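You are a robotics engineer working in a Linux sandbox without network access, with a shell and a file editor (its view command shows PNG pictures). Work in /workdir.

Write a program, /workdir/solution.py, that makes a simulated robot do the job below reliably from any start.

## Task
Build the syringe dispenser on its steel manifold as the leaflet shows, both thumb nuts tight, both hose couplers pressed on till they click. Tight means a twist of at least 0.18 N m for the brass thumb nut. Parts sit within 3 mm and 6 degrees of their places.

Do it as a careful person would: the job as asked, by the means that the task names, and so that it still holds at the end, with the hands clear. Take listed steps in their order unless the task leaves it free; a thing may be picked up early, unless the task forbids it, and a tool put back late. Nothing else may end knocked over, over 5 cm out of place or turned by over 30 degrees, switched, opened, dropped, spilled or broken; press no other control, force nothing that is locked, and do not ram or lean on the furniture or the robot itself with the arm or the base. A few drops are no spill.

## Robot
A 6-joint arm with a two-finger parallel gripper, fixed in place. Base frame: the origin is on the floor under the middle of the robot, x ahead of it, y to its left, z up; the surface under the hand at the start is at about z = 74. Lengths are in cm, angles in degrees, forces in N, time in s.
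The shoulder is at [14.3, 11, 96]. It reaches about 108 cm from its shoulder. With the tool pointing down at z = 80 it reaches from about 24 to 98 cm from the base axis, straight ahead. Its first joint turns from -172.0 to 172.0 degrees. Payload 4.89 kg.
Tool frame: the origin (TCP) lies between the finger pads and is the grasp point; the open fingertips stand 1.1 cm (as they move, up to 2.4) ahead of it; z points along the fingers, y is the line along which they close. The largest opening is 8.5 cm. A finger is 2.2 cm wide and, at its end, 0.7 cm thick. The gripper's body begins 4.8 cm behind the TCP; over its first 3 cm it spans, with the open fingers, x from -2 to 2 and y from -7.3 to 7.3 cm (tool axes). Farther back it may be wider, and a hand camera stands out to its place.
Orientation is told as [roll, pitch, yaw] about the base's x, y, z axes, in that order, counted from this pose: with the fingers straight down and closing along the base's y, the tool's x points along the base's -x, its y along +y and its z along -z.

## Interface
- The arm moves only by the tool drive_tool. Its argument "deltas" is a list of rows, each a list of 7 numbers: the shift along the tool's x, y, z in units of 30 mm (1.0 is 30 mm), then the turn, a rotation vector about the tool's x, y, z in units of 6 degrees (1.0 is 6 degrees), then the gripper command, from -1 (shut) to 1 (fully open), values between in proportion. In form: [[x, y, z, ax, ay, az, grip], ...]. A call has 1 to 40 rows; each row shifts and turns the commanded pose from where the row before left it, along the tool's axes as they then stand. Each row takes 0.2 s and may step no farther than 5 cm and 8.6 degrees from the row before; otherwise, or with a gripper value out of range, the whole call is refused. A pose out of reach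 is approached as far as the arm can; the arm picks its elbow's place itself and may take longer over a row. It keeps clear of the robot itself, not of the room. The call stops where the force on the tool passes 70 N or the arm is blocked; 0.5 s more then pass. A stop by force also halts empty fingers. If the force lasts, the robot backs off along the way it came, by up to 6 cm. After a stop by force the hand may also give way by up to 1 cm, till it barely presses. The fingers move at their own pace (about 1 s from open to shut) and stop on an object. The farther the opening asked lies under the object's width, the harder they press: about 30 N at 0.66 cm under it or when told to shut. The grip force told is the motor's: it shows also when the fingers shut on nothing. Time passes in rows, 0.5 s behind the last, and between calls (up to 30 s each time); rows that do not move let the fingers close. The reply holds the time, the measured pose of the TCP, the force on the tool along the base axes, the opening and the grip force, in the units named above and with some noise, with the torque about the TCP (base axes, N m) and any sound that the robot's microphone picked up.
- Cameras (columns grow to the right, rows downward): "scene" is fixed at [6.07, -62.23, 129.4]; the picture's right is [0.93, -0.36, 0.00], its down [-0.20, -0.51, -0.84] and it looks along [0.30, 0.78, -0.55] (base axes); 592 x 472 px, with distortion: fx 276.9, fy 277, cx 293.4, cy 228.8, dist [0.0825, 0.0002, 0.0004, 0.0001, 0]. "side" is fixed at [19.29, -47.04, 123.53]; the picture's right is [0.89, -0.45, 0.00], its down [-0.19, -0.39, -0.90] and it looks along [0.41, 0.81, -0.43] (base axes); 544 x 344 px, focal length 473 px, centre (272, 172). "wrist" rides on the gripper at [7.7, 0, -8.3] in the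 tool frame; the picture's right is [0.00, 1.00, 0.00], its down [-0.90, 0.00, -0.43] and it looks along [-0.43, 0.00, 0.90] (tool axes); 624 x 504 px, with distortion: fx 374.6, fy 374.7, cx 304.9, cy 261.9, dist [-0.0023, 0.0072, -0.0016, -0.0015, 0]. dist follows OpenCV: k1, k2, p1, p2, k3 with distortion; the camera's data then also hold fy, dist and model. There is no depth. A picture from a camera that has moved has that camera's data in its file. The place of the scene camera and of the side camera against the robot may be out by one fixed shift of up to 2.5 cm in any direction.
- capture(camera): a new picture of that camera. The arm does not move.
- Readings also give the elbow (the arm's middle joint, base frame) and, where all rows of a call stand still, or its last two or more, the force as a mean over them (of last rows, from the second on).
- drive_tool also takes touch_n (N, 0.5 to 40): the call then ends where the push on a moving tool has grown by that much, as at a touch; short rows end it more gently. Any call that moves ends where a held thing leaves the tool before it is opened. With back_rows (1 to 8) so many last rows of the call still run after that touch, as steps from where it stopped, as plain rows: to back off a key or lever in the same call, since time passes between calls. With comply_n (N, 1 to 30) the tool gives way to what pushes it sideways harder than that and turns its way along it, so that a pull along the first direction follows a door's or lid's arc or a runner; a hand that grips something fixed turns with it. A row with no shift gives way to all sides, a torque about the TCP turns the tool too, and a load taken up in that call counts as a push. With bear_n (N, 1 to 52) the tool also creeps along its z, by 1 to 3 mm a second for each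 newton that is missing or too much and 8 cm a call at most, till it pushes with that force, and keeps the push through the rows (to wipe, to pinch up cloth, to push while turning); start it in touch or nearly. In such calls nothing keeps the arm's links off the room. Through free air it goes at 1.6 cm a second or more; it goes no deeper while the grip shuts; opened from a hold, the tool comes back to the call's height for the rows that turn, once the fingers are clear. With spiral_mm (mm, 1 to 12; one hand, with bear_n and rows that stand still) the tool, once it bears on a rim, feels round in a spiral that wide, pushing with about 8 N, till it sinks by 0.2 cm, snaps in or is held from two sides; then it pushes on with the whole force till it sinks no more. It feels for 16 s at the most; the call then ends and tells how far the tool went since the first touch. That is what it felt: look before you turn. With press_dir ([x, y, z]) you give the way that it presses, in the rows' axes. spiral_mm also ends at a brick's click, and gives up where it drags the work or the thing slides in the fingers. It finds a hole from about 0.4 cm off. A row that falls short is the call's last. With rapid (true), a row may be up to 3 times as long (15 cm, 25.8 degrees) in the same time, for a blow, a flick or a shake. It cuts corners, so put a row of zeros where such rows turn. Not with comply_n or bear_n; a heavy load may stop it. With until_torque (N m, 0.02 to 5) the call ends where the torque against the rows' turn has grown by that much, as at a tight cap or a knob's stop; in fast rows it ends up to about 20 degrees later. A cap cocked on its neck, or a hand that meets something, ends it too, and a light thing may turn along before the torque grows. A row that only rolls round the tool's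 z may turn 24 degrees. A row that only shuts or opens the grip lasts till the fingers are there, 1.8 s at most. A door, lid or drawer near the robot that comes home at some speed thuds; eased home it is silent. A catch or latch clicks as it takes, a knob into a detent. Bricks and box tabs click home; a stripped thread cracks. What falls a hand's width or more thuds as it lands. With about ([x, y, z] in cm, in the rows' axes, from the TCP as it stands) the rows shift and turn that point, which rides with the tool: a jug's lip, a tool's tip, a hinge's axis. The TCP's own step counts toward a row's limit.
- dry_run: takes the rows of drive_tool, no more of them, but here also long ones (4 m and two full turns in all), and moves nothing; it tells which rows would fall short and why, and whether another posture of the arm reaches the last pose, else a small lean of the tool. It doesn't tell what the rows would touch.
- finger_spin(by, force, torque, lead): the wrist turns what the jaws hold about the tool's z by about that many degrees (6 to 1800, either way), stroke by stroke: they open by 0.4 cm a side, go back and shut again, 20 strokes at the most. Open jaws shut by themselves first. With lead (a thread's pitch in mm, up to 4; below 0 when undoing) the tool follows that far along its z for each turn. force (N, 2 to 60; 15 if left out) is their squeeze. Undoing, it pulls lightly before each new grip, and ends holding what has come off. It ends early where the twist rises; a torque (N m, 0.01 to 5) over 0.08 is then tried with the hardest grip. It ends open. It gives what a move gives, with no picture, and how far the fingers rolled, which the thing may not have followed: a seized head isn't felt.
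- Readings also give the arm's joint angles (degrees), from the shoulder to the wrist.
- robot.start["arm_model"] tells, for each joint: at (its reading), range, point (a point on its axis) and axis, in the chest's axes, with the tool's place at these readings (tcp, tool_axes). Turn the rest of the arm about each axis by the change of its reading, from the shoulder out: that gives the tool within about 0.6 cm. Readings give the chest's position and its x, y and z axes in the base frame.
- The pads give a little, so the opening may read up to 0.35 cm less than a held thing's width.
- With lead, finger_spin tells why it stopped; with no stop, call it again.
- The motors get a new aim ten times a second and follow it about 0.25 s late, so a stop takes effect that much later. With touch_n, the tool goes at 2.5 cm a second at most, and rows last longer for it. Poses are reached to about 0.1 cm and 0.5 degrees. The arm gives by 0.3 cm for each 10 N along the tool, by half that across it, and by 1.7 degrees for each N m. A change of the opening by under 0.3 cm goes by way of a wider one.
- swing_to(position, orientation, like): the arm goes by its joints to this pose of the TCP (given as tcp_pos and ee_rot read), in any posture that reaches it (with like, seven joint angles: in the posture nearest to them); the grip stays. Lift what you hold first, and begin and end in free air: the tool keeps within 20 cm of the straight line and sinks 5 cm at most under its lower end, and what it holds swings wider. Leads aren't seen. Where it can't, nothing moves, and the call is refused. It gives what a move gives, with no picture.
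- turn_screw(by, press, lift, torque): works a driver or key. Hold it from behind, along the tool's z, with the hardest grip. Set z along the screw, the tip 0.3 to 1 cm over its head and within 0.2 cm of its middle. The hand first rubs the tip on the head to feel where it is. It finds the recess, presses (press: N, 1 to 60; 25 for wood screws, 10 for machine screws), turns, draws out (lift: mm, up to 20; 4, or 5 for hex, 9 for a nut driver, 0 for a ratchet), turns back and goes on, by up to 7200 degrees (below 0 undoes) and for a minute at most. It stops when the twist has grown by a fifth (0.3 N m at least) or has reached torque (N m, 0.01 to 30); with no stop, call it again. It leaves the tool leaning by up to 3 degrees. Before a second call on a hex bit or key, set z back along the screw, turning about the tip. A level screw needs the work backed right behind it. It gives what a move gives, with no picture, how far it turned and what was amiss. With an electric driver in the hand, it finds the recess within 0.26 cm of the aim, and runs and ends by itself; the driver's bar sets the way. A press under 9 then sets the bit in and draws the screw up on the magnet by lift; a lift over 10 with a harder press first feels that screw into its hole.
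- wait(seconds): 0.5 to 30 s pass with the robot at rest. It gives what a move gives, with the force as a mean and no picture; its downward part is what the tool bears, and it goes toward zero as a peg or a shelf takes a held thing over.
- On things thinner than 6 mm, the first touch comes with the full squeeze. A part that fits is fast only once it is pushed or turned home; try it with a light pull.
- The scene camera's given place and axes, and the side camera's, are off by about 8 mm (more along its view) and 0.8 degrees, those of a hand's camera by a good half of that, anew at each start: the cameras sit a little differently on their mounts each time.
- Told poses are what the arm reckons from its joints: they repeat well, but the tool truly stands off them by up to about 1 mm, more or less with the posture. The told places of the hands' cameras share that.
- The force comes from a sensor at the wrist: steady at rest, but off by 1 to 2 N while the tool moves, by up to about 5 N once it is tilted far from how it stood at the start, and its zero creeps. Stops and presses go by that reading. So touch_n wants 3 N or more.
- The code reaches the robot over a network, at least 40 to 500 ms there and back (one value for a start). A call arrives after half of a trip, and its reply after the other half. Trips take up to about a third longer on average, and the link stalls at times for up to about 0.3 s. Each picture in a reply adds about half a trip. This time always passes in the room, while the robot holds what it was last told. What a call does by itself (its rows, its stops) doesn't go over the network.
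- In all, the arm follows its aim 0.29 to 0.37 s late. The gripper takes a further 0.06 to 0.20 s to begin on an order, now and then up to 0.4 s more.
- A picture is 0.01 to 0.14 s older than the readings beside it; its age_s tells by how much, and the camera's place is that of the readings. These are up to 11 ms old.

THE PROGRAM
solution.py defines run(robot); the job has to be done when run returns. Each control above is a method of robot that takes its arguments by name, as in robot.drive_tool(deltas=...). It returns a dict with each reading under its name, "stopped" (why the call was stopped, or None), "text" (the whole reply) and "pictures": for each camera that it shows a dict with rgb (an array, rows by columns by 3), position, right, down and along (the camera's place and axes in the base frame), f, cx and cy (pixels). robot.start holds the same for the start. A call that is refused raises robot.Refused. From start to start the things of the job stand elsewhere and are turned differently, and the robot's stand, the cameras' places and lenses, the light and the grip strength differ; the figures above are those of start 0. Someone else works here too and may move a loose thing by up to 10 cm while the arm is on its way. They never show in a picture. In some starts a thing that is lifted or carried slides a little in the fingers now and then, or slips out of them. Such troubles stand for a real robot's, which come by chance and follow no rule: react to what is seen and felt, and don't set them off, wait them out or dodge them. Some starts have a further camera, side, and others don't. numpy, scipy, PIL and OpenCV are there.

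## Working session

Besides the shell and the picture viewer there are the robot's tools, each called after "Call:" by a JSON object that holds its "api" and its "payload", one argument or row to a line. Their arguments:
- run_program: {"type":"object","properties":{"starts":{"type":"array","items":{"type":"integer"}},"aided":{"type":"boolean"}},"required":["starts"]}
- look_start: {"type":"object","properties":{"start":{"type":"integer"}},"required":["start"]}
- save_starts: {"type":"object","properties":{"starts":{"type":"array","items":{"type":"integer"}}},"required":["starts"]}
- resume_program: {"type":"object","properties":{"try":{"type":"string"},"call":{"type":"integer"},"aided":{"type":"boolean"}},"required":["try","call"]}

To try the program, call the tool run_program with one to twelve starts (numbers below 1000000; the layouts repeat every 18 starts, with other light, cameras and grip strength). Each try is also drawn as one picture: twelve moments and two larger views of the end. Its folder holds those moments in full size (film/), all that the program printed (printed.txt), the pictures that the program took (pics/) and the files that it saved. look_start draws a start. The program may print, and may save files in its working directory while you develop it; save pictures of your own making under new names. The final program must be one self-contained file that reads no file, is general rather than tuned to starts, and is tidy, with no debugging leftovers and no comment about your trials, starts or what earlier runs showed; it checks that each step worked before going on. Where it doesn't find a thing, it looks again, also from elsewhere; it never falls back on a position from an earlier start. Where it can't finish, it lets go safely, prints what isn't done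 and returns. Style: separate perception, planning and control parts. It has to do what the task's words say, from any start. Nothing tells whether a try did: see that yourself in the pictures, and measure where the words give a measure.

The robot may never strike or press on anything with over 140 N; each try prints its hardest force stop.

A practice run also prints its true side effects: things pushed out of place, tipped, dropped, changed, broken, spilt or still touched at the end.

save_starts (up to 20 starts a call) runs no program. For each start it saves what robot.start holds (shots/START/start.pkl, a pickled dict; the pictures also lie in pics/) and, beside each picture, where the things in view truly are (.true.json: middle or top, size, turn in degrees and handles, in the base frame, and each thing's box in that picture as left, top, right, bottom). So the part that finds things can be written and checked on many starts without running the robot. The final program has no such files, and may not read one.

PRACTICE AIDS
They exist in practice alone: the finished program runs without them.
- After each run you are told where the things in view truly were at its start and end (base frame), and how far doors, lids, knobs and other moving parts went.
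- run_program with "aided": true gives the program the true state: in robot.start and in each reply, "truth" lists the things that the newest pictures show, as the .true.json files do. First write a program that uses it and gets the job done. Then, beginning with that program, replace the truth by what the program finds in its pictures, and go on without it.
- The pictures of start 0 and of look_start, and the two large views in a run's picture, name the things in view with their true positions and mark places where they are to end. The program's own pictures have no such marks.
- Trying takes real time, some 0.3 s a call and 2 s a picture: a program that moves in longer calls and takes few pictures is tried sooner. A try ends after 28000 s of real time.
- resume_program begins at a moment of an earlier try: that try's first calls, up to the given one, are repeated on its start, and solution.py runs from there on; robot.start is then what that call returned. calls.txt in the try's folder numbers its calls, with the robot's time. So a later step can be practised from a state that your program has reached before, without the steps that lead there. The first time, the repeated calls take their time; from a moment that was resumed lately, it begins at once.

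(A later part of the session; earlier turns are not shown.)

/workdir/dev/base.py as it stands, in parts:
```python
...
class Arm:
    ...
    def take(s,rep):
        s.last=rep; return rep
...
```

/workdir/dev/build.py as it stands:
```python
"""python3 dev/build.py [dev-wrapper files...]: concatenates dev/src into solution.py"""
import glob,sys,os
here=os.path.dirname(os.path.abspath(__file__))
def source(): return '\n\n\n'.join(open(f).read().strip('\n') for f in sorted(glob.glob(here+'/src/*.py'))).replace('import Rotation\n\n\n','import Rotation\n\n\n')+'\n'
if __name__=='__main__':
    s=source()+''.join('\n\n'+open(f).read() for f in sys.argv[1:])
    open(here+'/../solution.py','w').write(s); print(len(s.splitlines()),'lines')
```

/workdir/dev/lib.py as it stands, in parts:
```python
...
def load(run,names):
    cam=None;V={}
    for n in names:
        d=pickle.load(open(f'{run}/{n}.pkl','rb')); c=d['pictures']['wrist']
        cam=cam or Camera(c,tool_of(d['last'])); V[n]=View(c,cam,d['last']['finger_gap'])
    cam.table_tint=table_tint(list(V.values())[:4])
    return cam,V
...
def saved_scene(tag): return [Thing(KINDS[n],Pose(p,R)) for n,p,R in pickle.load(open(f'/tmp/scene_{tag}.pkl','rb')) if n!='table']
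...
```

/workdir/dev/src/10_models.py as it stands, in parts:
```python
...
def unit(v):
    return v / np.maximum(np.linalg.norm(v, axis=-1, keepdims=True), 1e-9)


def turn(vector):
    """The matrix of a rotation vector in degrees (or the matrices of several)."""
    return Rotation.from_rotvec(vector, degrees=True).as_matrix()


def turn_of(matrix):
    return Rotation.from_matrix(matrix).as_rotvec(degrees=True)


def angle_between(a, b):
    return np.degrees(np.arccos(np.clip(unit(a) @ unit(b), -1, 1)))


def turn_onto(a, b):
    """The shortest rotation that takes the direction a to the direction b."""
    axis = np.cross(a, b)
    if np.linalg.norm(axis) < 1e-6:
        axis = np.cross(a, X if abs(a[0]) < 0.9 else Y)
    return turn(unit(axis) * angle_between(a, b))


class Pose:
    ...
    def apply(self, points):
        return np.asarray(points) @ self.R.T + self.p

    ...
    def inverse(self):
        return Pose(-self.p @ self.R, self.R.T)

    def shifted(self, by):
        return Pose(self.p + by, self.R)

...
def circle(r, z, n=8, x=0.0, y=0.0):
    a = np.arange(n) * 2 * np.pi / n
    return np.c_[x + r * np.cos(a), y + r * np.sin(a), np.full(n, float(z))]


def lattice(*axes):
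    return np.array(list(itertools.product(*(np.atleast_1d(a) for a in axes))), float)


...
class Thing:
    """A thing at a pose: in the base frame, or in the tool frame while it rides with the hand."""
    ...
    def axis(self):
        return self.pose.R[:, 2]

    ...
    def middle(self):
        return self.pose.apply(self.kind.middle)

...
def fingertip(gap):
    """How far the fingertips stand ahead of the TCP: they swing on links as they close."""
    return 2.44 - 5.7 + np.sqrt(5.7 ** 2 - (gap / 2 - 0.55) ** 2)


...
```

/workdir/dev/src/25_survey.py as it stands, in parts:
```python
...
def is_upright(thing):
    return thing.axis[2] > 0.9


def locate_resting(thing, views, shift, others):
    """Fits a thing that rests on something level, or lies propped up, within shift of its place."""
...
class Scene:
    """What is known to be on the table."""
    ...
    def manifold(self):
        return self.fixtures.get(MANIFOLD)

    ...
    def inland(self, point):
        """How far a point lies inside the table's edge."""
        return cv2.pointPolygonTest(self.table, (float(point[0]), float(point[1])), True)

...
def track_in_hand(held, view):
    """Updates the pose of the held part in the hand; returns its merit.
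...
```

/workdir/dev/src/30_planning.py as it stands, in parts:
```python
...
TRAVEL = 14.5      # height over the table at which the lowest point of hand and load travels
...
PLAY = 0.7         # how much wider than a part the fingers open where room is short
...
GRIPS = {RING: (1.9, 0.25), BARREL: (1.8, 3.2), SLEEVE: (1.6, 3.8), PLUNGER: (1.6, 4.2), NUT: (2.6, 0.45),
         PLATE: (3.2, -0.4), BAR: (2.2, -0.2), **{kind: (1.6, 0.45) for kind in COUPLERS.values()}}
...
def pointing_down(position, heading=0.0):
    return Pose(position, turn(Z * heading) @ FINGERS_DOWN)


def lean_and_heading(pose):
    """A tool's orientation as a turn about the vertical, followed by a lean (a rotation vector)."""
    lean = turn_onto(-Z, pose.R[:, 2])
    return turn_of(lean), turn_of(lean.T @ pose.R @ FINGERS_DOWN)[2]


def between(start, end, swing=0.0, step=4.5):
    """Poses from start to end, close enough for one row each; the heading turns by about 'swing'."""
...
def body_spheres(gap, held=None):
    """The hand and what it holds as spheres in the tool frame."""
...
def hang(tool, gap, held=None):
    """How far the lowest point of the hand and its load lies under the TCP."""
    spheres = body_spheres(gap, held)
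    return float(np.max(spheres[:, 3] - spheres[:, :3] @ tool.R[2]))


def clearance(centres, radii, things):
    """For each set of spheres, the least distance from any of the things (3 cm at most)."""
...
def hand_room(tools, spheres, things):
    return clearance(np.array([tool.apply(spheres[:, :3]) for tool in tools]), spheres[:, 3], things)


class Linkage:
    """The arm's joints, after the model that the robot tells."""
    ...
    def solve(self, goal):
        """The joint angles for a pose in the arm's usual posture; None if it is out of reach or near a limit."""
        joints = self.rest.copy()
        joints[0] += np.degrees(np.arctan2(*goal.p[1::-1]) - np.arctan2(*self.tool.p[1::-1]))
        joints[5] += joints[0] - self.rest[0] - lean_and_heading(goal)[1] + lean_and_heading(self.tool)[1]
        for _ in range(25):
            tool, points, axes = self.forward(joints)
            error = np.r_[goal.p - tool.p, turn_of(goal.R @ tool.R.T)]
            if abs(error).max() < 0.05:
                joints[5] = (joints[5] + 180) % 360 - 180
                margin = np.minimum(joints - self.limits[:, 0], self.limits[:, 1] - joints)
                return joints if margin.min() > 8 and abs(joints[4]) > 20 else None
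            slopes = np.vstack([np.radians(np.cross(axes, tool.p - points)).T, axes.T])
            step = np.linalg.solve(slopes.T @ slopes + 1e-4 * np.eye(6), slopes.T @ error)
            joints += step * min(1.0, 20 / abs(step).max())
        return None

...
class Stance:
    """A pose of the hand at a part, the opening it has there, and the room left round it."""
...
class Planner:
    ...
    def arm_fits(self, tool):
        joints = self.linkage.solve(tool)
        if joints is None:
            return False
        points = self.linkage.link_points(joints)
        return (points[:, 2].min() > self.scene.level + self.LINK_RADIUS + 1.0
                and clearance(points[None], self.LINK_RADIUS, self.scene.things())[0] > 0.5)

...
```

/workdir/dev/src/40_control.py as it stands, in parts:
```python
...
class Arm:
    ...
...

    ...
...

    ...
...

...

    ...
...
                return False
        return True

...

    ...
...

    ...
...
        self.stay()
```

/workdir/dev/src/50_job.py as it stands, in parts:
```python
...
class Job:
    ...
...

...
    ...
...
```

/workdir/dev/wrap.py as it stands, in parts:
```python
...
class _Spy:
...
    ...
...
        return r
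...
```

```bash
        for _, stance in sorted(options, key=lambda option: -option[0]):
            if all(self.arm_fits(stance.tool.shifted(rise * Z)) for rise in (0, TRAVEL)):
                return stance
        return None

    def grasp(self, part, now, ignore=()):
        """Where to take hold of a part: from above, or aslant towards its top if it is lying."""
        width, bite = GRIPS[part.kind]
        reach = fingertip(width)
        if is_upright(part):
            tip = np.r_[part.pose.p[:2], max(part.pose.p[2] + bite, self.scene.level + 0.15)]
            along = np.degrees(np.arctan2(part.pose.R[1, 0], part.pose.R[0, 0]))
            headings = range(0, 360, 10) if part.kind.round else (along, along + 180)
            tools = [pointing_down(tip + reach * Z, heading) for heading in headings]
            return self.choose(tools, (width + 2 * PLAY, width + PLAY), [part, *ignore], now)
        top = unit(part.axis * (1, 1, 0))
        tools, costs = [], []
        for slant, share in itertools.product((50, 40, 30), (0.7, 0.55, 0.4)):
            upright = pointing_down((0, 0, 0), np.degrees(np.arctan2(top[1], top[0])))
            R = turn(slant * np.cross(Z, top)) @ upright.R
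            tip = part.pose.apply(Z * (4.7 if part.kind is PLUNGER else share * part.kind.solids[0].z1))
            lowest = max(self.scene.support(tip) + 0.12, tip[2] - 0.85)
            tip[2] = lowest + 0.73 * np.sin(np.radians(slant)) + 0.37 * (1 - np.cos(np.radians(slant)))
            tools.append(Pose(tip - 0.35 * top - reach * R[:, 2], R))
            costs.append(0.015 * (50 - slant) + 1.0 * (0.7 - share))
        return self.choose(tools, (width + 2 * PLAY, width + PLAY), [part, *ignore], now, np.array(costs))

    def placing(self, held, goal, now, ignore=()):
        """How to stand so that the held part comes to the goal; a round part may have any heading."""
        headings = range(0, 360, 10) if held.kind.round else (0, 180)
        tools = [goal @ Pose(R=turn(Z * heading)) @ held.pose.inverse() for heading in headings]
        return self.choose(tools, (GRIPS[held.kind][0] + PLAY,), ignore, now)

    def free_spots(self, near):
        """Places on the table with room all round, nearest first."""
        spots = near * (1, 1, 0) + lattice(np.arange(-30, 31, 2), np.arange(-40, 41, 2), self.scene.level)
        spots = np.array([spot for spot in spots if self.scene.inland(spot) > 7 and 40 < np.hypot(*spot[:2]) < 85])
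        ring = np.vstack([circle(3.0, 0.5), circle(3.0, 6.0), [(0, 0, 0.5)]])
        room = clearance(spots[:, None] + ring, 0.0, self.scene.things())
        return spots[np.argsort(np.linalg.norm(spots - near, axis=1) - 10 * room)][:40:4]

    def route(self, start, joints, goal, gap, held):
        """Poses that lead up, across and down to the goal, as low as is safe; None if there is no way."""
        target = self.linkage.solve(goal)
        if target is None:
            return None
        swing = (target[0] - target[5]) - (joints[0] - joints[5])
        spheres, things = body_spheres(gap, held), self.scene.things()
        drop = max(hang(pose, gap, held) for pose in between(start, goal, swing))
        for extra in (0, 5, 10, 15):
            height = self.scene.level + TRAVEL + drop + extra
            up, over = (pose.shifted(max(0.0, height - pose.p[2]) * Z) for pose in (start, goal))
            across = between(up, over, swing)
            if hand_room(across, spheres, things).min() > 1.5 and all(self.arm_fits(pose) for pose in across[2::3]):
                break
        legs = (between(start, up, step=3.5) if up.p[2] > start.p[2] + 0.05 else [], across,
                between(over, goal, step=3.0) if over.p[2] > goal.p[2] + 0.05 else [])
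        return [pose for leg in legs if leg for pose in (*leg, leg[-1])][:-1]
E
cat > src/40_control.py <<'E'
# ======================================================================================
# Control
# ======================================================================================

class Mishap(Exception):
    """A step went wrong in a way that a new look and a new attempt may mend."""


class Arm:
    """Moves are reckoned from the measured pose, so that small errors don't add up."""

    def __init__(self, robot):
        self.robot, self.reading = robot, robot.start
        self.linkage = Linkage(robot.start)
        self.grip = 1.0
        self.held = None
        self.camera = Camera(robot.start["pictures"]["wrist"], self.pose)

    @property
    def pose(self):
        R = Rotation.from_euler("xyz", self.reading["ee_rot"], degrees=True).as_matrix()
        return Pose(self.reading["tcp_pos"], R @ FINGERS_DOWN)

    @property
    def gap(self):
        return float(np.clip(self.reading["finger_gap"], 0, OPEN))

    @property
    def force(self):
        return np.array(self.reading["force"])

    @property
    def joints(self):
        return np.array(self.reading["joint angles"])[self.linkage.moving]

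    @property
    def load(self):
        """The pose of the held part in the base frame."""
        return self.pose @ self.held.pose

    def look(self):
        picture = self.robot.capture(camera="wrist")["pictures"]["wrist"]
        return View(picture, self.camera, self.gap, self.held)

    def set_gap(self, gap):
        """Takes effect with the next rows."""
        self.grip = float(np.clip(2 * gap / OPEN - 1, -1, 1))

    def follow(self, poses, **options):
        """Drives through the poses, one row each; returns why it was stopped, if it was."""
        steps = [a.inverse() @ b for a, b in zip([self.pose, *poses], poses)]
        rows = [[*map(float, step.p / 3), *map(float, turn_of(step.R) / 6), self.grip] for step in steps]
        for first in range(0, len(rows), 40):
            self.reading = self.robot.drive_tool(deltas=rows[first:first + 40], **options)
            if self.held and self.gap < GRIPS[self.held.kind][0] - 0.6:
                name, self.held = self.held.kind.name, None
                raise Mishap(f"the {name} is not in the fingers")
            if self.reading["stopped"]:
                break
        return self.reading["stopped"]

    def move(self, goal, step=3.0, **options):
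        return self.follow(between(self.pose, goal, step=step), **options)

    def shift(self, by, step=3.0, **options):
        return self.move(self.pose.shifted(by), step, **options)

    def stay(self, rows=1, **options):
        return self.follow([self.pose] * rows, **options)

    def home_in(self, goal, heights):
        """Comes down on a pose in short legs, each of which mends the error left by the one before."""
        for height in heights:
            if self.move(goal.shifted(height * Z), 0.5, touch_n=5):
                return False
        return True

    def feel_down(self, distance, step=0.15, touch=4.0):
        """Goes down until something is touched; returns whether it was."""
        return bool(self.shift(-distance * Z, step, touch_n=touch))

    def bear_down(self, force, rows=5, **options):
        return self.stay(rows, bear_n=force, press_dir=[float(v) for v in -self.pose.R[2]], **options)

    def ease_off(self, free_force):
        """Rises until the tool barely presses."""
        for _ in range(3):
            push = self.force[2] - free_force[2]
            if push > 4.0:
                self.shift(0.03 * (push - 2.0) * Z, 0.3)

    def clasp(self):
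        self.set_gap(0)
        self.stay()

    def let_go(self, gap):
        self.held = None
        self.set_gap(gap)
        self.stay()
E
cat > src/50_job.py <<'E'
# ======================================================================================
# Job
# ======================================================================================

class Unfinished(Exception):
    """The job cannot be carried on."""


class Job:
    ATTEMPTS = 5
    TWIST = 0.3

    def __init__(self, robot):
        self.arm = Arm(robot)
        self.scene = Scene()
        self.planner = Planner(self.scene, self.arm.linkage)
        self.seated = {}

    # ---- Looking ----

    def travel(self, goal):
        arm = self.arm
        route = self.planner.route(arm.pose, arm.joints, goal, max(arm.gap, OPEN * (arm.grip + 1) / 2), arm.held)
        if route is None or arm.follow(route):
            raise Mishap("the hand did not get where it was sent")

    def tour(self, poses):
        """Pictures from all the poses that the arm can reach."""
        views = []
        self.arm.set_gap(OPEN)
        for pose in poses:
            if self.planner.arm_fits(pose):
                self.travel(pose)
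                views.append(self.arm.look())
        return views

    def get_bearings(self):
        """Finds the manifold from high up, measures the camera's pose on it, and surveys the table."""
        arm, scene = self.arm, self.scene
        arm.shift((TABLE + 44 - arm.pose.p[2]) * Z)
        side = 1 if arm.pose.p[1] > 0 else -1
        views = []
        for x, ys in ((46, (45, 15, -15, -45)), (60, (-60, -30, 0, 30, 60)), (30, (60, 30, -30, -60))):
            views += self.tour([pointing_down((x, side * y, TABLE + 46)) for y in ys])
            arm.camera.table_tint = table_tint(views)
            calibrate_on_fingers(arm.camera, views)
            if scene.get_bearings(views, (15, -100), (125, 100)):
                break
        else:
            raise Unfinished("the manifold was not found")
        over = scene.manifold.pose.p + 20 * Z
        outward = np.degrees(np.arctan2(over[1], over[0])) - 10
        close = self.tour([pointing_down(over + (-6, 0, 12))] + [pointing_down(over, outward + h) for h in (-100, 0, 100)])
        if calibrate_on_manifold(arm.camera, close, scene.manifold) < 0.5:
            raise Mishap("the close views of the manifold don't agree")
        scene.level = scene.manifold.pose.p[2]
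        self.survey(views=close)

    def survey(self, near=None, views=()):
        """Finds all things anew. 'near' adds closer pictures, from several sides, round that point."""
        centre = self.scene.manifold.pose.p + 34 * Z
        offsets = [(-18, y, 0) for y in (-27, 0, 25, 48)] + [(0, y, 0) for y in (46, 23, -3, -28)]
        poses = [pointing_down(centre + offset) for offset in offsets]
        if near is not None:
            poses += [pointing_down((*near[:2], TABLE + 30), heading) for heading in (-110, 110)]
        self.scene.survey([*views, *self.tour(poses)])

    # ---- Fetching ----

    def choose_part(self, kind):
        """The part of a kind that is easiest to take, with its grasp."""
        options = []
        for part in self.scene.loose:
            if part.kind is kind:
                stance = self.planner.grasp(part, self.arm.pose)
                room = min(stance.room, 0.5) if stance else -9
                options.append((room - 0.2 * (not is_upright(part)) - np.linalg.norm(part.middle - self.arm.pose.p) / 1000, part, stance))
        if not options:
            raise Mishap(f"no {kind.name} was found")
        return max(options, key=lambda option: option[0])[1:]

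    def blocker_of(self, part):
        """The loose thing that has to go before a part can be taken."""
        near = [other for other in self.scene.loose if other is not part and other.kind.round
                and np.linalg.norm(other.middle - part.middle) < 9]
        options = []
        for other in near:
            freed, own = self.planner.grasp(part, self.arm.pose, [other]), self.planner.grasp(other, self.arm.pose)
            if freed and own:
                options.append((min(freed.room, 0.5) + min(own.room, 0.3) + 0.01 * other.middle[2], other))
        return max(options, key=lambda option: option[0])[1] if options else None

    def is_pinned(self, part):
        """Whether another part stands or leans on this one."""
        top = part.pose.apply(circle(0.6, part.kind.size[2]))
        return part.kind is RING and any(other.distance(top).min() < 0.15 for other in self.scene.loose if other is not part)

    def fetch(self, kind):
        """Ends with a part of that kind upright in the hand."""
        for _ in range(6):
            part, stance = self.choose_part(kind)
            if stance is None or stance.room < 0.15 or self.is_pinned(part):
                blocker = self.blocker_of(part)
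                if blocker is not None:
                    self.pick(blocker)
                    self.stand_aside()
                    continue
            self.pick(part)
            if angle_between(self.arm.held.axis, -Z) < 15 or kind is PLUNGER:
                return
            self.stand_aside()
        raise Mishap(f"no {kind.name} could be got at")

    def pick(self, part):
        arm, scene = self.arm, self.scene
        stance = self.planner.grasp(part, arm.pose)
        if stance is None:
            raise Mishap(f"the {part.kind.name} is out of reach")
        clear = max(scene.level + LOOK, part.pose.apply(part.kind.hull)[:, 2].max() + 2.5)
        rise = clear + hang(stance.tool, stance.gap) - stance.tool.p[2]
        views, others = [], scene.things([part])
        arm.set_gap(OPEN)
        if not is_upright(part):
            views += self.tour([pointing_down((*part.middle[:2], clear + 3), lean_and_heading(stance.tool)[1] + h) for h in (90, -90)])
        self.travel(stance.tool.shifted(rise * Z))
        views.append(arm.look())
        locate_resting(part, views, 0.8, others)
        if merit(part, views, others) < (0.5 if part.kind is PLUNGER else 0.85 * part.kind.convincing):
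            raise Mishap(f"the {part.kind.name} is not where it was")
        if scene.has_strangers(views[0], part.middle, 7.0):
            raise Mishap(f"something new stands near the {part.kind.name}")
        stance = self.planner.grasp(part, arm.pose, keep=True)
        if stance is None or stance.room < -0.1:
            raise Mishap(f"there is no room to take the {part.kind.name}")
        arm.set_gap(stance.gap)
        arm.move(stance.tool.shifted(rise * Z))
        if not arm.home_in(stance.tool, (0.8, 0.0)):
            raise Mishap(f"the fingers met something at the {part.kind.name}")
        arm.clasp()
        scene.loose.remove(part)
        in_hand = arm.pose.inverse() @ part.pose
        if abs(arm.gap - GRIPS[part.kind][0]) > 0.45:
            arm.let_go(stance.gap)
            raise Mishap(f"the fingers did not close on the {part.kind.name}")
        arm.held = Thing(part.kind, squared(in_hand, part.kind), riding=True)
        arm.shift((3.2 if part.kind is PLUNGER else 1.8) * Z, 0.6)

    def stand_aside(self):
        """Stands the held part upright on a free place."""
        arm, held = self.arm, self.arm.held
        stances = (self.planner.placing(held, Pose(spot), arm.pose) for spot in self.planner.free_spots(arm.pose.p))
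        stance = next((stance for stance in stances if stance and stance.room > 0.8), None)
        if stance is None:
            raise Mishap(f"there is no place to put the {held.kind.name} down")
        self.travel(stance.tool.shifted(2.5 * Z))
        free_force = arm.force
        track_in_hand(held, arm.look())
        arm.move(self.aim(Pose((*arm.load.p[:2], self.scene.level + 0.8))), 0.6)
        arm.feel_down(2.0, 0.1, 3.0)
        arm.ease_off(free_force)
        self.scene.loose.append(Thing(held.kind, Pose((*arm.load.p[:2], self.scene.level))))
        arm.let_go(GRIPS[held.kind][0] + 2.0)
        arm.shift(-4 * arm.pose.R[:, 2], 1.0)

    # ---- Mounting ----

    def aim(self, goal):
        """The tool's pose, turned as little as may be, that brings the held part to the goal."""
        load = self.arm.load
        if self.arm.held.kind.round:
            R = turn_onto(load.R[:, 2], Z) @ load.R
        else:
            R = goal.R @ turn(Z * (180 if goal.R[:, 0] @ load.R[:, 0] < 0 else 0))
        return Pose(goal.p, R) @ self.arm.held.pose.inverse()

    def seat_pose(self, seat):
        return self.scene.manifold.pose @ Pose(seat.place)

    def sight(self, seat, shift):
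        """Looks at the held part and at the manifold; returns the pose of the seat."""
        view = self.arm.look()
        if track_in_hand(self.arm.held, view) < 0.5:
            raise Mishap(f"the {seat.kind.name} is not seen in the hand")
        if self.scene.refit_manifold(view, shift) < 0.45:
            raise Mishap("the manifold is not where it was")
        return self.seat_pose(seat)

    def mount(self, seat):
        arm, scene = self.arm, self.scene
        goal = self.seat_pose(seat)
        stance = self.planner.placing(arm.held, goal, arm.pose)
        if stance is None or stance.room < -0.1:
            raise Mishap(f"there is no room to put the {seat.kind.name} on")
        self.travel(stance.tool.shifted((TRAVEL - seat.place[2]) * Z))
        goal = self.sight(seat, 0.5)
        if seat.place[2] + seat.depth < 10:
            arm.move(self.aim(goal.shifted((seat.depth + 1.8) * Z)), 1.5)
            goal = self.sight(seat, 0.15)
        free_force = arm.force
        arm.home_in(self.aim(goal.shifted(seat.depth * Z)), (1.2, 0.7, 0.35))
        if seat.kind is NUT:
            self.screw_on(goal, free_force)
        else:
            self.slide_on(seat, goal)
            if seat.kind in COUPLERS.values():
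                self.press_home(goal)
            arm.ease_off(free_force)
        arm.let_go(stance.gap)
        arm.shift((scene.level + TRAVEL + hang(arm.pose, arm.gap) - arm.pose.p[2]) * Z, 1.5)
        self.confirm(seat)

    def slide_on(self, seat, goal):
        arm = self.arm

        def left():
            return arm.load.p[2] - goal.p[2]

        touched = arm.feel_down(left() - seat.depth + 0.6)
        if touched and left() > seat.depth - 0.35:
            arm.bear_down(10, spiral_mm=3)
        if left() > 1.2:
            arm.feel_down(left() - 0.8, 0.4, 6.0)
        arm.feel_down(max(left(), 0) + 0.5)
        if left() > 0.25 and seat.kind not in COUPLERS.values():
            arm.bear_down(12, spiral_mm=2)
            if left() > 0.25:
                raise Mishap(f"the {seat.kind.name} stopped {left():.1f} cm short of its seat")

    def press_home(self, goal):
        arm = self.arm
        for force in (20, 30, 40):
            arm.bear_down(force, 8)
            if "click" in arm.reading["text"]:
                break

    def screw_on(self, goal, free_force):
        arm = self.arm
        arm.feel_down(1.2)
        arm.bear_down(6, spiral_mm=2)
        arm.ease_off(free_force)
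        arm.held = None
        for _ in range(8):
            arm.reading = arm.robot.finger_spin(by=1800, force=20, torque=self.TWIST, lead=0.8)
            if arm.reading["stopped"]:
                break

    def confirm(self, seat):
        """Looks whether the part sits on its seat."""
        arm, scene = self.arm, self.scene
        arm.set_gap(5.5)
        arm.stay()
        view = arm.look()
        part = Thing(seat.kind, self.seat_pose(seat))
        others = scene.things()
        share = adjust([(view, part)], {part: (0.05, 0.05, 0.15, 0, 0, 0)}, others)
        note('confirm', seat.kind.name, round(share, 2), round(merit(part, [view], others), 2), scene.manifold.pose.local(part.pose.p) - seat.place)
        part.pose = self.seat_pose(seat)
        scene.built.append(part)
        self.seated[seat] = part

    # ---- The whole ----

    def recover(self):
        arm = self.arm
        where = arm.pose.p
        arm.shift(max(0.0, self.scene.level + TRAVEL + hang(arm.pose, arm.gap, arm.held) - where[2]) * Z, 1.0)
        if arm.held:
            self.stand_aside()
        self.survey(near=where)

    def fit(self, seat):
        for _ in range(self.ATTEMPTS):
            try:
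                self.fetch(seat.kind)
                self.mount(seat)
                return
            except Mishap as mishap:
                print(f"Trying again: {mishap}.")
                self.recover()
        raise Unfinished(f"the {seat.kind.name} could not be put on")

    def run(self):
        self.get_bearings()
        for name, seats in leaflet_steps():
            for seat in seats:
                self.fit(seat)


def run(robot):
    Job(robot).run()
E
python3 - <<'E'
s=open('/workdir/dev/src/30_planning.py').read()
s=s.replace('''    def choose(self, tools, gaps, ignore, now, costs=0.0):''','''    def choose(self, tools, gaps, ignore, now, costs=0.0, keep=False):''')
s=s.replace("- turns / 900 - costs","- turns / (50 if keep else 900) - costs")
s=s.replace("def grasp(self, part, now, ignore=()):","def grasp(self, part, now, ignore=(), keep=False):")
s=s.replace("[part, *ignore], now)","[part, *ignore], now, keep=keep)").replace("now, np.array(costs))","now, np.array(costs), keep)")
s=s.replace('''def spheres_in(''','''def squared(pose, kind):
    """The pose in the tool frame that a part takes as the flat pads close on it."""
    R = turn_onto(pose.R[:, 2], pose.R[:, 2] * (1, 0, 1)) @ pose.R
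    if not kind.round:
        R = turn_onto(R[:, 1], Y * np.sign(R[1, 1])) @ R
    middle = pose.apply(kind.middle) * (1, 0, 1)
    return Pose(middle - R @ kind.middle, R)


def spheres_in(''')
open('/workdir/dev/src/30_planning.py','w').write(s)
E
cat > wrap.py <<'E'
# ---------------- development wrapper ----------------
import pickle, traceback, time
np.set_printoptions(precision=2, suppress=True, linewidth=200)
_log = open('log.txt', 'a'); _n = [0]; _R = [None]
def note(*a): _log.write('   # ' + ' '.join(str(x) for x in a) + '\n'); _log.flush()
_print = print
def print(*a): _print(f'[{_n[0]}]', *a); note('PRINT', *a)
class _Spy:
    def __init__(s, r): s.r = r; s.start = r.start; s.Refused = r.Refused
    def __getattr__(s, name):
        def call(**k):
            try: rep = getattr(s.r, name)(**k)
            except s.r.Refused as e: note('REFUSED', name, e); raise
            _n[0] += 1
            if name == 'capture': _log.write(f'{_n[0]} capture\n'); return rep
            d = k.get('deltas'); o = {a: b for a, b in k.items() if a not in ('deltas', 'press_dir')}
            what = f"{len(d)}r {np.sum(d, 0)[:3] * 3} g{(d[-1][6] + 1) * 4.25:.1f}" if d else name
            known = ('clock', 'tcp_pos', 'ee_rot', 'force', 'moment', 'finger_gap', 'grasp_force', 'joint', 'elbow', 'chest')
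            extra = ' | '.join(l for l in rep['text'].split('\n') if not l.startswith(known))
            _log.write(f"{_n[0]} {what} {o or ''} t{rep.get('clock')} p{rep.get('tcp_pos')} e{rep.get('ee_rot')} F{rep.get('force')} M{rep.get('moment')} g{rep.get('finger_gap')}/{rep.get('grasp_force')} {extra}\n"); _log.flush()
            return rep
        return call
def _draw(view, things, others, name):
    im = cv2.resize(view.rgb[..., ::-1].astype('u1'), None, fx=2, fy=2, interpolation=cv2.INTER_CUBIC)
    for t in things:
        for q in Outline(view, t, others).pixels * 2 + .5: cv2.circle(im, (int(round(q[0])), int(round(q[1]))), 1, (0, 255, 255) if t.riding else (0, 255, 0), -1)
    cv2.imwrite(f'v{name}.jpg', im, [1, 90])
def _state(job):
    f = lambda t: (t.kind.name, t.pose.p, t.pose.R)
    a, sc = job.arm, job.scene
    return dict(cam=(a.camera.pose.p, a.camera.pose.R), told=(a.camera.told.p, a.camera.told.R), tint=a.camera.table_tint, level=sc.level, table=sc.table,
                fixtures=[f(t) for t in sc.fixtures.values()], loose=[f(t) for t in sc.loose], built=[f(t) for t in sc.built], held=a.held and f(a.held), grip=a.grip, reading={k: v for k, v in a.reading.items() if k != 'pictures'})
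_pending = []
def _flush():
    while _pending:
        v, n = _pending.pop(); T = _R[0].scene.things()
        if _R[0].scene.loose or _R[0].scene.built: _draw(v, T + v.riders[1:], T, f'{n:03d}')
def _hook(owner, name, after=None, before=None):
    f = getattr(owner, name) if not isinstance(owner, dict) else owner[name]
    def g(*a, **k):
        if before: before(*a, **k)
        r = f(*a, **k)
        if after: after(r, *a, **k)
        return r
    if isinstance(owner, dict): owner[name] = g
    else: setattr(owner, name, g)
def _tilt(h): return round(float(np.degrees(np.arctan2(h.axis[0], -h.axis[2]))), 1)
_hook(Arm, 'look', before=lambda s: _R[0] and pickle.dump(_state(_R[0]), open(f's{_n[0] + 1:03d}.pkl', 'wb')), after=lambda r, s: _pending.append((r, _n[0])) if r.tool.p[2] < 104 else None)
_hook(Arm, 'follow', before=lambda *a, **k: _flush())
_hook(globals(), 'track_in_hand', before=lambda h, v, *a, **k: note('in hand was', h.pose.p, _tilt(h)), after=lambda r, h, v, *a, **k: note('in hand now', h.pose.p, _tilt(h), 'merit', np.round(r, 2)))
_hook(Scene, 'refit_manifold', after=lambda r, s, *a: note('manifold', round(r, 2), s.manifold.pose.p, round(np.degrees(np.arctan2(*s.manifold.pose.R[1::-1, 0])), 2)))
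_hook(Scene, 'survey', after=lambda r, s, *a, **k: note('survey', {k.name.split()[-1]: s.count(k) for k in s.LOOSE}, [k.name for k in s.fixtures], [(t.kind.name, t.middle) for t in s.loose if not is_upright(t)]))
_hook(globals(), 'calibrate_on_manifold', after=lambda r, c, v, m: note('calib', round(r, 2), c.pose.p, m.pose.p))
_hook(Job, 'pick', before=lambda s, p, *a: note('PICK', p.kind.name, p.pose.p, p.axis))
_hook(Job, 'mount', before=lambda s, seat: note('MOUNT', seat.kind.name, seat.place))
_hook(Job, 'fit', before=lambda s, seat: pickle.dump(_state(s), open(f'fit{_n[0]:03d}.pkl', 'wb')))
_hook(Planner, 'placing', after=lambda r, *a, **k: note('placing room', r and round(r.room, 2)))
_hook(Planner, 'grasp', after=lambda r, s, p, *a, **k: k.get('keep') and note('grasp', p.pose.p, 'room', r and (round(r.room, 2), r.gap)))
_hook(Job, '__init__', after=lambda r, s, robot: _R.__setitem__(0, s))
_run = run
def run(robot):
    try: _run(_Spy(robot))
    except Exception: note(traceback.format_exc()); _print(traceback.format_exc()[-600:])
    _flush(); note('cpu', time.process_time())
E
cat > t_plan.py <<'E'
from lib import *
st=pickle.load(open('/workdir/shots/0/start.pkl','rb')); L=Linkage(st)
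print(len(hand_spheres(3.0)), L.solve(tool_of(st)), L.solve(pointing_down((57.69,19.9,94.02),-99.8)))
for tag in '0 1 2 5 201 202 204 205 206 207 208 209 210 211 212 214'.split():
    t0=time.time(); sc=Scene(); T=saved_scene(tag); sc.table=pickle.load(open(f'/tmp/scene_{tag}.pkl','rb'))[-1][1]
    sc.fixtures={t.kind:t for t in T if t.kind not in sc.LOOSE}; sc.loose=[t for t in T if t.kind in sc.LOOSE]
    P=Planner(sc,L); now=pointing_down((60,0,100)); s=''
    for t in sc.loose:
        g=P.grasp(t,now)
        if g is None or g.room<.8 or not is_upright(t): s+=f' {t.kind.name.split()[-1]}{"" if is_upright(t) else "(L)"}:'+('None' if g is None else f'{g.room:.2f}/{g.gap-GRIPS[t.kind][0]:.1f}'+('' if is_upright(t) else '/%d'%np.linalg.norm(lean_and_heading(g.tool)[0])))
    s+=' | '
    for name,seats in leaflet_steps():
        for seat in seats:
            w,b=GRIPS[seat.kind]; held=Thing(seat.kind,pointing_down((0,0,b+fingertip(w))).inverse(),True); goal=sc.manifold.pose@Pose(seat.place)
            g=P.placing(held,goal,now); s+=' None' if g is None else ' %.1f'%g.room; sc.built.append(Thing(seat.kind,goal))
    print(tag,s,'%.0fs'%(time.time()-t0))
E
python3 t_plan.py
```

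```text
724 [-37.18 -11.12 107.46  96.44  90.09 -37.17] [  7.05  12.99 106.3  119.28  89.99 106.86]
0  barrel:None barrel(L):1.00/1.4/50 ring:None |  0.5 0.5 0.3 0.3 0.3 0.3 1.8 1.8 1.8 1.8 0.9 0.9 1.2 0.6 0.6 0.3 0.3 0.3 0.3 0.9 4s
1  |  0.5 0.5 0.3 0.3 0.3 0.3 1.0 1.0 1.0 1.0 0.9 0.9 1.2 0.5 0.5 0.3 0.3 0.3 0.3 0.9 4s
2  barrel:None barrel(L):0.11/1.4/50 |  0.5 0.5 0.3 0.3 0.3 0.3 1.0 1.0 1.0 1.0 0.9 0.9 1.2 0.5 0.5 0.3 0.3 0.3 0.3 0.9 4s
5  barrel(L):2.47/1.4/39 ring:0.60/1.4 ring:0.69/1.4 |  0.5 0.5 0.3 0.3 0.3 0.3 1.0 1.0 1.0 1.0 0.9 0.9 1.2 0.5 0.5 0.3 0.3 0.3 0.3 0.9 4s
201  |  0.5 0.5 0.3 0.3 0.3 0.3 1.0 1.0 1.0 1.0 0.9 0.9 1.2 0.5 0.5 0.3 0.3 0.3 0.3 0.9 4s
202  nut:None ring:0.65/1.4 |  0.5 0.5 0.3 0.3 0.3 0.3 1.0 1.0 1.0 1.0 0.9 0.9 1.2 0.5 0.5 0.3 0.3 0.3 0.3 0.9 4s
204  |  0.5 0.5 0.3 0.3 0.3 0.3 1.0 1.0 1.0 1.0 0.9 0.9 1.2 0.5 0.5 0.3 0.3 0.3 0.3 0.9 4s
205  sleeve:None barrel:None barrel:None nut:None ring:None |  0.5 0.5 0.3 0.3 0.3 0.3 1.0 1.0 1.0 1.0 0.9 0.9 1.2 0.5 0.5 0.3 0.3 0.3 0.3 0.9 5s
206  sleeve:None ring:None |  0.5 0.5 0.3 0.3 0.3 0.3 1.8 1.8 1.8 1.8 0.9 0.9 1.2 0.6 0.6 0.3 0.3 0.3 0.3 0.9 4s
207  ring:0.62/1.4 barrel:None barrel(L):None ring:None |  0.5 0.5 0.3 0.3 0.3 0.3 1.4 1.0 1.0 1.0 0.9 0.9 1.2 0.6 0.6 0.3 0.3 0.3 0.3 0.9 4s
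208  sleeve:None barrel:None barrel:None |  0.5 0.5 0.3 0.3 0.3 0.3 1.0 1.0 1.0 1.0 0.9 0.9 1.2 0.5 0.5 0.3 0.3 0.3 0.3 0.9 5s
209  |  0.5 0.5 0.3 0.3 0.3 0.3 1.0 1.0 1.0 1.0 0.9 0.9 1.2 0.5 0.5 0.3 0.3 0.3 0.3 0.9 4s
210  ring:0.62/1.4 |  0.5 0.5 0.3 0.3 0.3 0.3 1.0 1.0 1.0 1.0 0.9 0.9 1.2 0.5 0.5 0.3 0.3 0.3 0.3 0.9 4s
211  barrel:None |  0.5 0.5 0.3 0.3 0.3 0.3 1.0 1.0 1.0 1.0 0.9 0.9 1.2 0.5 0.5 0.3 0.3 0.3 0.3 0.9 4s
212  barrel(L):None barrel(L):1.09/1.4/29 |  0.5 0.5 0.3 0.3 0.3 0.3 1.0 1.0 1.0 1.0 0.9 0.9 1.2 0.5 0.5 0.3 0.3 0.3 0.3 0.9 4s
214  barrel:None barrel:None barrel:None ring:None |  0.5 0.5 0.3 0.3 0.3 0.3 1.0 1.0 1.0 1.0 0.9 0.9 1.2 0.5 0.5 0.3 0.3 0.3 0.3 0.9 5s
```

```bash
cd /workdir/dev; cat > /tmp/x.py <<'E'
import sys; sys.path.insert(0,'/workdir/dev')
from lib import *
st=pickle.load(open('/workdir/shots/0/start.pkl','rb')); L=Linkage(st)
for tag in '0 2 202 205 206 207 208 211 212 214'.split():
    print(tag,[(t.kind.name.split()[-1],t.middle[:2].round().tolist(),round(np.hypot(*t.middle[:2])),'' if is_upright(t) else t.axis.round(1).tolist()) for t in saved_scene(tag) if t.kind in Scene.LOOSE and (np.hypot(*t.middle[:2])>86 or not is_upright(t))])
for z in (76,82,90,96,104,110):
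    print(z,[(r,None if (j:=L.solve(pointing_down((r*.8,r*.6,z),30))) is None else round(j[2])) for r in (70,80,85,88,90,92,94,96,98)])
E
python3 /tmp/x.py
```

```text
0 [('sleeve', [76.0, 45.0], 88, ''), ('barrel', [80.0, 39.0], 89, ''), ('barrel', [75.0, 65.0], 99, ''), ('barrel', [52.0, 49.0], 72, [0.9, -0.4, 0.0]), ('ring', [63.0, 75.0], 98, '')]
2 [('sleeve', [79.0, 40.0], 88, ''), ('barrel', [80.0, 58.0], 99, ''), ('barrel', [66.0, 39.0], 77, [-1.0, 0.1, -0.0])]
202 [('nut', [88.0, 38.0], 96, ''), ('coupler', [86.0, -19.0], 88, '')]
205 [('sleeve', [80.0, 42.0], 90, ''), ('sleeve', [86.0, 42.0], 95, ''), ('barrel', [79.0, 54.0], 96, ''), ('barrel', [69.0, 62.0], 92, ''), ('barrel', [82.0, 63.0], 103, ''), ('nut', [77.0, 64.0], 100, ''), ('ring', [65.0, 69.0], 95, '')]
206 [('sleeve', [76.0, 49.0], 90, ''), ('sleeve', [82.0, 49.0], 96, ''), ('barrel', [70.0, 50.0], 86, ''), ('barrel', [63.0, 59.0], 87, ''), ('coupler', [84.0, 34.0], 91, ''), ('ring', [77.0, 41.0], 87, ''), ('ring', [62.0, 69.0], 93, ''), ('ring', [80.0, 67.0], 104, '')]
207 [('sleeve', [80.0, 34.0], 87, ''), ('barrel', [88.0, 23.0], 91, ''), ('ring', [88.0, 23.0], 91, ''), ('barrel', [85.0, 51.0], 99, ''), ('barrel', [75.0, 52.0], 91, [-0.1, 1.0, -0.0]), ('ring', [91.0, 53.0], 106, ''), ('plunger', [85.0, -13.0], 86, '')]
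208 [('sleeve', [79.0, 44.0], 91, ''), ('sleeve', [85.0, 44.0], 96, ''), ('barrel', [86.0, 59.0], 104, ''), ('barrel', [89.0, 37.0], 97, ''), ('barrel', [67.0, 56.0], 87, ''), ('nut', [89.0, 16.0], 91, ''), ('coupler', [90.0, 28.0], 94, ''), ('ring', [79.0, 38.0], 87, ''), ('plunger', [86.0, -8.0], 86, ''), ('plunger', [86.0, -4.0], 86, ''), ('plunger', [86.0, -13.0], 87, ''), ('plunger', [86.0, 1.0], 86, '')]
211 [('barrel', [75.0, 56.0], 93, ''), ('barrel', [70.0, 65.0], 96, ''), ('barrel', [57.0, 70.0], 90, ''), ('nut', [77.0, 41.0], 88, '')]
212 [('barrel', [75.0, 46.0], 88, ''), ('barrel', [71.0, 46.0], 85, [0.8, 0.6, -0.0]), ('barrel', [68.0, 30.0], 74, [1.0, -0.3, -0.0])]
214 [('sleeve', [74.0, 44.0], 86, ''), ('sleeve', [80.0, 44.0], 92, ''), ('barrel', [80.0, 49.0], 94, ''), ('barrel', [83.0, 64.0], 105, ''), ('barrel', [85.0, 46.0], 96, ''), ('coupler', [87.0, 4.0], 88, ''), ('ring', [70.0, 66.0], 96, '')]
76 [(70, 97), (80, 76), (85, 64), (88, 56), (90, 49), (92, 42), (94, 33), (96, 21), (98, None)]
82 [(70, 96), (80, 75), (85, 62), (88, 54), (90, 47), (92, 39), (94, 30), (96, 16), (98, None)]
90 [(70, 92), (80, 71), (85, 58), (88, 49), (90, 42), (92, 33), (94, 21), (96, None), (98, None)]
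96 [(70, 87), (80, 66), (85, 53), (88, 43), (90, 34), (92, 24), (94, None), (96, None), (98, None)]
104 [(70, 80), (80, 57), (85, 42), (88, 29), (90, 17), (92, None), (94, None), (96, None), (98, None)]
110 [(70, 72), (80, 48), (85, 30), (88, None), (90, None), (92, None), (94, None), (96, None), (98, None)]
```

```bash
cd /workdir/dev; python3 - <<'E'
s=open('src/30_planning.py').read()
s=s.replace('''                return joints if margin.min() > 8 and abs(joints[4]) > 20 else None''','''                return joints if margin.min() > 8 and margin[2] > 16 and abs(joints[4]) > 20 else None''')
s=s.replace("for _ in range(25):","for _ in range(14):")
s=s.replace('''def squared(pose''','''def pinch(point, heading, lean, width):
    """The tool's pose, leaning about its closing line, at which the pads come down as far as the point."""
    R = pointing_down(point, heading).R @ turn(Y * lean)
    corner_z = fingertip(width) - 0.37
    p = point - R @ (0.73 * np.clip(-2 * R[2, 0], -1, 1), 0, corner_z)
    p[2] = point[2] + 0.37 - R[2] @ (0.73 * np.sign(-R[2, 0]), 0, corner_z)
    return Pose(p, R)


def heading_of(direction):
    return np.degrees(np.arctan2(direction[1], direction[0]))


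def upright_grasps(part, table):
    """Sets of grasps, the most wanted first: from straight above, then leaning more and more to reach farther."""
    width, bite = GRIPS[part.kind]
    point = np.r_[part.pose.p[:2], max(part.pose.p[2] + bite, table + 0.15)]
    headings = range(0, 360, 10) if part.kind.round else heading_of(part.pose.R[:, 0]) + np.array([0, 180])
    for lean in (0, 10, 20, 30, 40):
        tools = [pinch(point, heading, signed, width) for heading in headings for signed in {-lean, lean}]
        yield [tool for tool in tools if tool.R[:2, 2] @ unit(point[:2]) >= 0.7 * np.sin(np.radians(lean)) - 1e-6]


def lying_grasps(part, table):
    """Sets of grasps: aslant over its top, from which it can be stood up; failing that, any that moves it."""
    width, body = GRIPS[part.kind][0], part.kind.solids[part.kind is PLUNGER]
    heading = heading_of(part.axis)

    def grasps(headings, leans, shares):
        points = [part.pose.apply(Z * (body.z0 + share * (body.z1 - body.z0))) for share in shares]
        return [pinch(np.r_[point[:2], max(point[2] - 0.8, table + 0.12)], heading, lean, width)
                for point in points for heading in headings for lean in leans]

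    yield grasps([heading], (55 if body.z1 < 3 else 47,), (0.72, 0.6))
    yield grasps([heading, heading + 180], (0,), (0.5, 0.3, 0.7, 0.15, 0.85))
    yield grasps([heading, heading + 180], (-30, -15, 15, 30), (0.5, 0.3, 0.7))


def squared(pose''')
a=s.index("    def choose(")
s=s[:a]+'''    def room(self, tools, gap, ignore, held=None):
        """The least clearance on the way down to each of the poses."""
        spheres, things = body_spheres(gap, held), self.scene.things(ignore)
        return np.min([hand_room([tool.shifted(rise * Z) for tool in tools], spheres, things) for rise in (0, 1.5, 4)], axis=0)

    def choose(self, tools, gaps, ignore, now, held=None):
        """The stance with the most room that the arm can come down into; ties go to the shortest turn."""
        spheres = body_spheres(gaps[0])
        tools = [tool for tool in tools
                 if (tool.apply(spheres[:, :3])[:, 2] - 2 * spheres[:, 3]).min() > self.scene.level - 0.35]
        options = []
        for gap in gaps if tools else ():
            for tool, room in zip(tools, self.room(tools, gap, ignore, held)):
                worth = min(room, 0.9) + 0.4 * gap - np.linalg.norm(turn_of(tool.R @ now.R.T)) / 900
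                options.append((worth, Stance(tool, gap, room)))
        unfit = set()
        for _, stance in sorted(options, key=lambda option: -option[0]):
            up = (self.scene.level + TRAVEL + 4 - stance.tool.p[2]) * Z
            if stance.tool not in unfit and self.arm_fits(stance.tool.shifted(up)) and self.arm_fits(stance.tool):
                return stance
            unfit.add(stance.tool)
        return None

    def grasp(self, part, now, ignore=()):
        width, best = GRIPS[part.kind][0], None
        for tools in (upright_grasps if is_upright(part) else lying_grasps)(part, self.scene.level):
            stance = self.choose(tools, (width + 2 * PLAY, width + PLAY), [part, *ignore], now)
            if stance and (best is None or stance.room > best.room + 0.15):
                best = stance
            if best and best.room > 0.2:
                break
        return best

    def placing(self, held, goal, now):
        """How to stand so that the held part comes to the goal; a round part may have any heading."""
        headings = range(0, 360, 10) if held.kind.round else (0, 180)
        tools = [goal @ Pose(R=turn(Z * heading)) @ held.pose.inverse() for heading in headings]
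        return self.choose(tools, (GRIPS[held.kind][0] + PLAY,), (), now)

    def free_spots(self, near):
        """Places on the table, within easy reach and with room all round, nearest first."""
        spots = near * (1, 1, 0) + lattice(np.arange(-44, 31, 2), np.arange(-50, 51, 2), self.scene.level)
        spots = np.array([spot for spot in spots if self.scene.inland(spot) > 7 and 45 < np.hypot(*spot[:2]) < 84])
        around = np.vstack([circle(4.5, 0.5), circle(6.0, 6.0), circle(1.5, 0.5, 4)])
        room = clearance(spots[:, None] + around, 0.0, self.scene.things())
        return spots[np.argsort(np.linalg.norm(spots - near, axis=1) - 10 * room)][:120:6]

    def putting_down(self, held, now):
        """A stance that stands the held part on a free place, or lays it there ready to be stood up."""
        load = now @ held.pose
        for spot in self.free_spots(now.p):
            if angle_between(held.axis, -Z) < 55 and held.kind is not PLUNGER:
                lift = 0.0 if held.kind.round else 0.6
                goals = [Pose(spot + lift * Z, turn(Z * heading)) for heading in range(0, 360, 15)]
            else:
                level = turn_onto(load.R[:, 2], load.R[:, 2] * (1, 1, 0)) @ load.R
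                turns = [turn(Z * (heading_of(-spot) + side - heading_of(level[:, 2]))) @ level for side in (-55, 55)]
                goals = [Pose(spot + (held.kind.size[0] / 2 + 0.1) * Z - R @ held.kind.middle, R) for R in turns]
            stance = self.choose([goal @ held.pose.inverse() for goal in goals], (GRIPS[held.kind][0] + 2.0,), (), now, held)
            if stance and stance.room > 0.8:
                return stance
        return None

    def route(self, start, joints, goal, gap, held):
        """Poses that lead up, across and down to the goal, as low as is safe; None if there is no way."""
        target = self.linkage.solve(goal)
        if target is None:
            return None
        swing = (target[0] - target[5]) - (joints[0] - joints[5])
        spheres, things = body_spheres(gap, held), self.scene.things()
        drop = max(hang(pose, gap, held) for pose in (start, *between(start, goal, swing)))
        for extra, inward in itertools.product((0, 6, 13), (0, 12, 24)):
            height = self.scene.level + TRAVEL + drop + extra
            up, over = (pose.shifted(max(0.0, height - pose.p[2]) * Z) for pose in (start, goal))
            across = between(up, over, swing, 3.0 if inward else 4.5)
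            bow = np.sin(np.linspace(0, np.pi, len(across) + 1)[1:]) * min(inward, len(across))
            across = [pose.shifted(-depth * unit(pose.p * (1, 1, 0))) for pose, depth in zip(across, bow)]
            room = hand_room([up, *across], spheres, things)
            if room.min() > min(1.5, room[0] - 0.2, room[-1] - 0.2) and all(map(self.arm_fits, across[:0:-2])):
                legs = (between(start, up, step=3.5) if up.p[2] > start.p[2] + 0.05 else [], across,
                        between(over, goal, step=3.0) if over.p[2] > goal.p[2] + 0.05 else [])
                return [pose for leg in legs if leg for pose in (*leg, leg[-1])][:-1]
        return None
'''
open('src/30_planning.py','w').write(s)

s=open('src/50_job.py').read()
s=s.replace('''        for pose in poses:
            if self.planner.arm_fits(pose):''','''        for pose in poses:
            pose = pose.shifted(min(0.0, farthest - np.hypot(*pose.p[:2])) * unit(pose.p * (1, 1, 0)))
            if self.planner.arm_fits(pose):''').replace("def tour(self, poses):","def tour(self, poses, farthest=83.0):")
s=s.replace('''            if angle_between(self.arm.held.axis, -Z) < 15 or kind is PLUNGER:
                return
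''','''            if angle_between(self.arm.held.axis, -Z) < {NUT: 2.5, PLUNGER: 55}.get(kind, 12):
                return
''')
s=s.replace('''        locate_resting(part, views, 0.8, others)
''','''        before = part.pose
        locate_resting(part, views, 0.8, others)
''')
s=s.replace('''        stance = self.planner.grasp(part, arm.pose, keep=True)
        if stance is None or stance.room < -0.1:
''','''        stance.tool = part.pose @ before.inverse() @ stance.tool
        if self.planner.room([stance.tool], stance.gap, [part])[0] < -0.1:
''')
s=s.replace('''lean_and_heading(stance.tool)[1] + h) for h in (90, -90)])''','''heading_of(part.axis) + h) for h in (90, -90)], 90.0)''')
s=s.replace('''        if not arm.home_in(stance.tool, (0.8, 0.0)):
''','''        if not arm.home_in(stance.tool, (0.8, 0.0)) and arm.pose.p[2] > stance.tool.p[2] + 0.25:
''')
a=s.index("    def stand_aside"); b=s.index("    # ---- Mounting")
s=s[:a]+'''    def put_down(self):
        """Puts the held part on a free place, from where it is easy to take."""
        arm, held = self.arm, self.arm.held
        stance = self.planner.putting_down(held, arm.pose)
        if stance is None:
            raise Mishap(f"there is no place to put the {held.kind.name} down")
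        self.travel(stance.tool.shifted(3.0 * Z))
        free_force = arm.force
        goal = stance.tool @ held.pose
        track_in_hand(held, arm.look())
        arm.move(goal.shifted(0.9 * Z) @ held.pose.inverse(), 0.6)
        arm.feel_down(2.0, 0.1, 3.0)
        arm.ease_off(free_force)
        self.scene.loose.append(Thing(held.kind, Pose((*arm.load.p[:2], goal.p[2]), goal.R)))
        arm.let_go(stance.gap)
        arm.shift(-4 * arm.pose.R[:, 2], 1.0)

'''+s[b:]
s=s.replace("self.stand_aside()","self.put_down()")
s=s.replace("outward = np.degrees(np.arctan2(over[1], over[0])) - 10","outward = heading_of(over) - 10")
open('src/50_job.py','w').write(s)
s=open('wrap.py').read()
s=s.replace("_hook(Planner, 'grasp', after=lambda r, s, p, *a, **k: k.get('keep') and note('grasp', p.pose.p, 'room', r and (round(r.room, 2), r.gap)))\n","_hook(Job, 'put_down', before=lambda s: note('PUT DOWN'))\n_hook(Scene, 'has_strangers', after=lambda r, s, v, p, *a: note('part at', p, 'strangers', r))\n")
open('wrap.py','w').write(s)
s=open('t_plan.py').read()
a=s.index("        if g is None or g.room<.8"); b=s.index("    s+=' | '")
s=s[:a]+'''        lean=g and np.linalg.norm(lean_and_heading(g.tool)[0])
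        if g is None or g.room<.6 or not is_upright(t) or lean>1:
            s+=f' {t.kind.name.split()[-1]}{"" if is_upright(t) else "(L)"}:'+('None' if g is None else f'{g.room:.2f}/{g.gap-GRIPS[t.kind][0]:.1f}/{lean:.0f}')
        if g:
            held=Thing(t.kind,squared(g.tool.inverse()@t.pose,t.kind),True); sc.loose=[x for x in sc.loose if x is not t]
            if lean>12 or not is_upright(t):
                d=P.putting_down(held,g.tool); s+='>None' if d is None else '>%s%s'%(d.tool.p[:2].round(),'' if P.route(g.tool,L.solve(g.tool),d.tool,3,held) else 'NOROUTE')
            if not P.route(g.tool,L.solve(g.tool),pointing_down(sc.manifold.pose.p+18*Z,40),3,held): s+=f' NOROUTE {t.kind.name} {t.middle}'
            sc.loose.append(t)
'''+"    print(tag,s,'%.0fs'%(time.time()-t0))\n"
s=s.replace("for t in sc.loose:\n        g=","for t in list(sc.loose):\n        g=")
open('t_plan.py','w').write(s)
E
python3 t_plan.py
```

```text
724 [-37.18 -11.12 107.46  96.44  90.09 -37.17] [  7.05  12.99 106.3  119.28  89.99 106.86]
0  barrel:3.00/1.4/20>[54. 63.] barrel(L):0.89/1.4/47>[51. 60.] ring:3.00/1.4/20>[53. 65.] 2s
1  2s
2  barrel:2.44/1.4/20>[62. 50.] barrel(L):0.46/0.7/47>[62. 48.] 2s
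5  barrel(L):2.09/1.4/0>[47. 28.] coupler:None 2s
201  2s
202  nut:2.22/1.4/10 2s
204  2s
205  sleeve:2.72/1.4/10 barrel:1.95/1.4/10 barrel:1.36/1.4/30>[65. 53.] nut:1.59/1.4/20>[64. 54.] ring:1.24/1.4/10 3s
206  sleeve:2.71/1.4/10 ring:1.05/1.4/30>[69. 38.] 2s
207  barrel:3.00/1.4/20>[63. 43.] barrel(L):2.39/1.4/0>[64. 41.] ring:1.10/1.4/30>[62. 43.] 3s
208  sleeve:2.72/1.4/10 barrel:2.03/1.4/30>[71. 43.] barrel:1.02/1.4/10 3s
209  2s
210  barrel:3.00/1.4/10 2s
211  barrel:2.71/1.4/10 2s
212  barrel(L):1.58/1.4/0>[58. 61.] barrel(L):1.62/1.4/0>[54. 22.] 2s
214  barrel:1.45/1.4/10 barrel:3.00/1.4/30>[64. 46.] barrel:1.15/1.4/10 ring:3.00/1.4/10 3s
```

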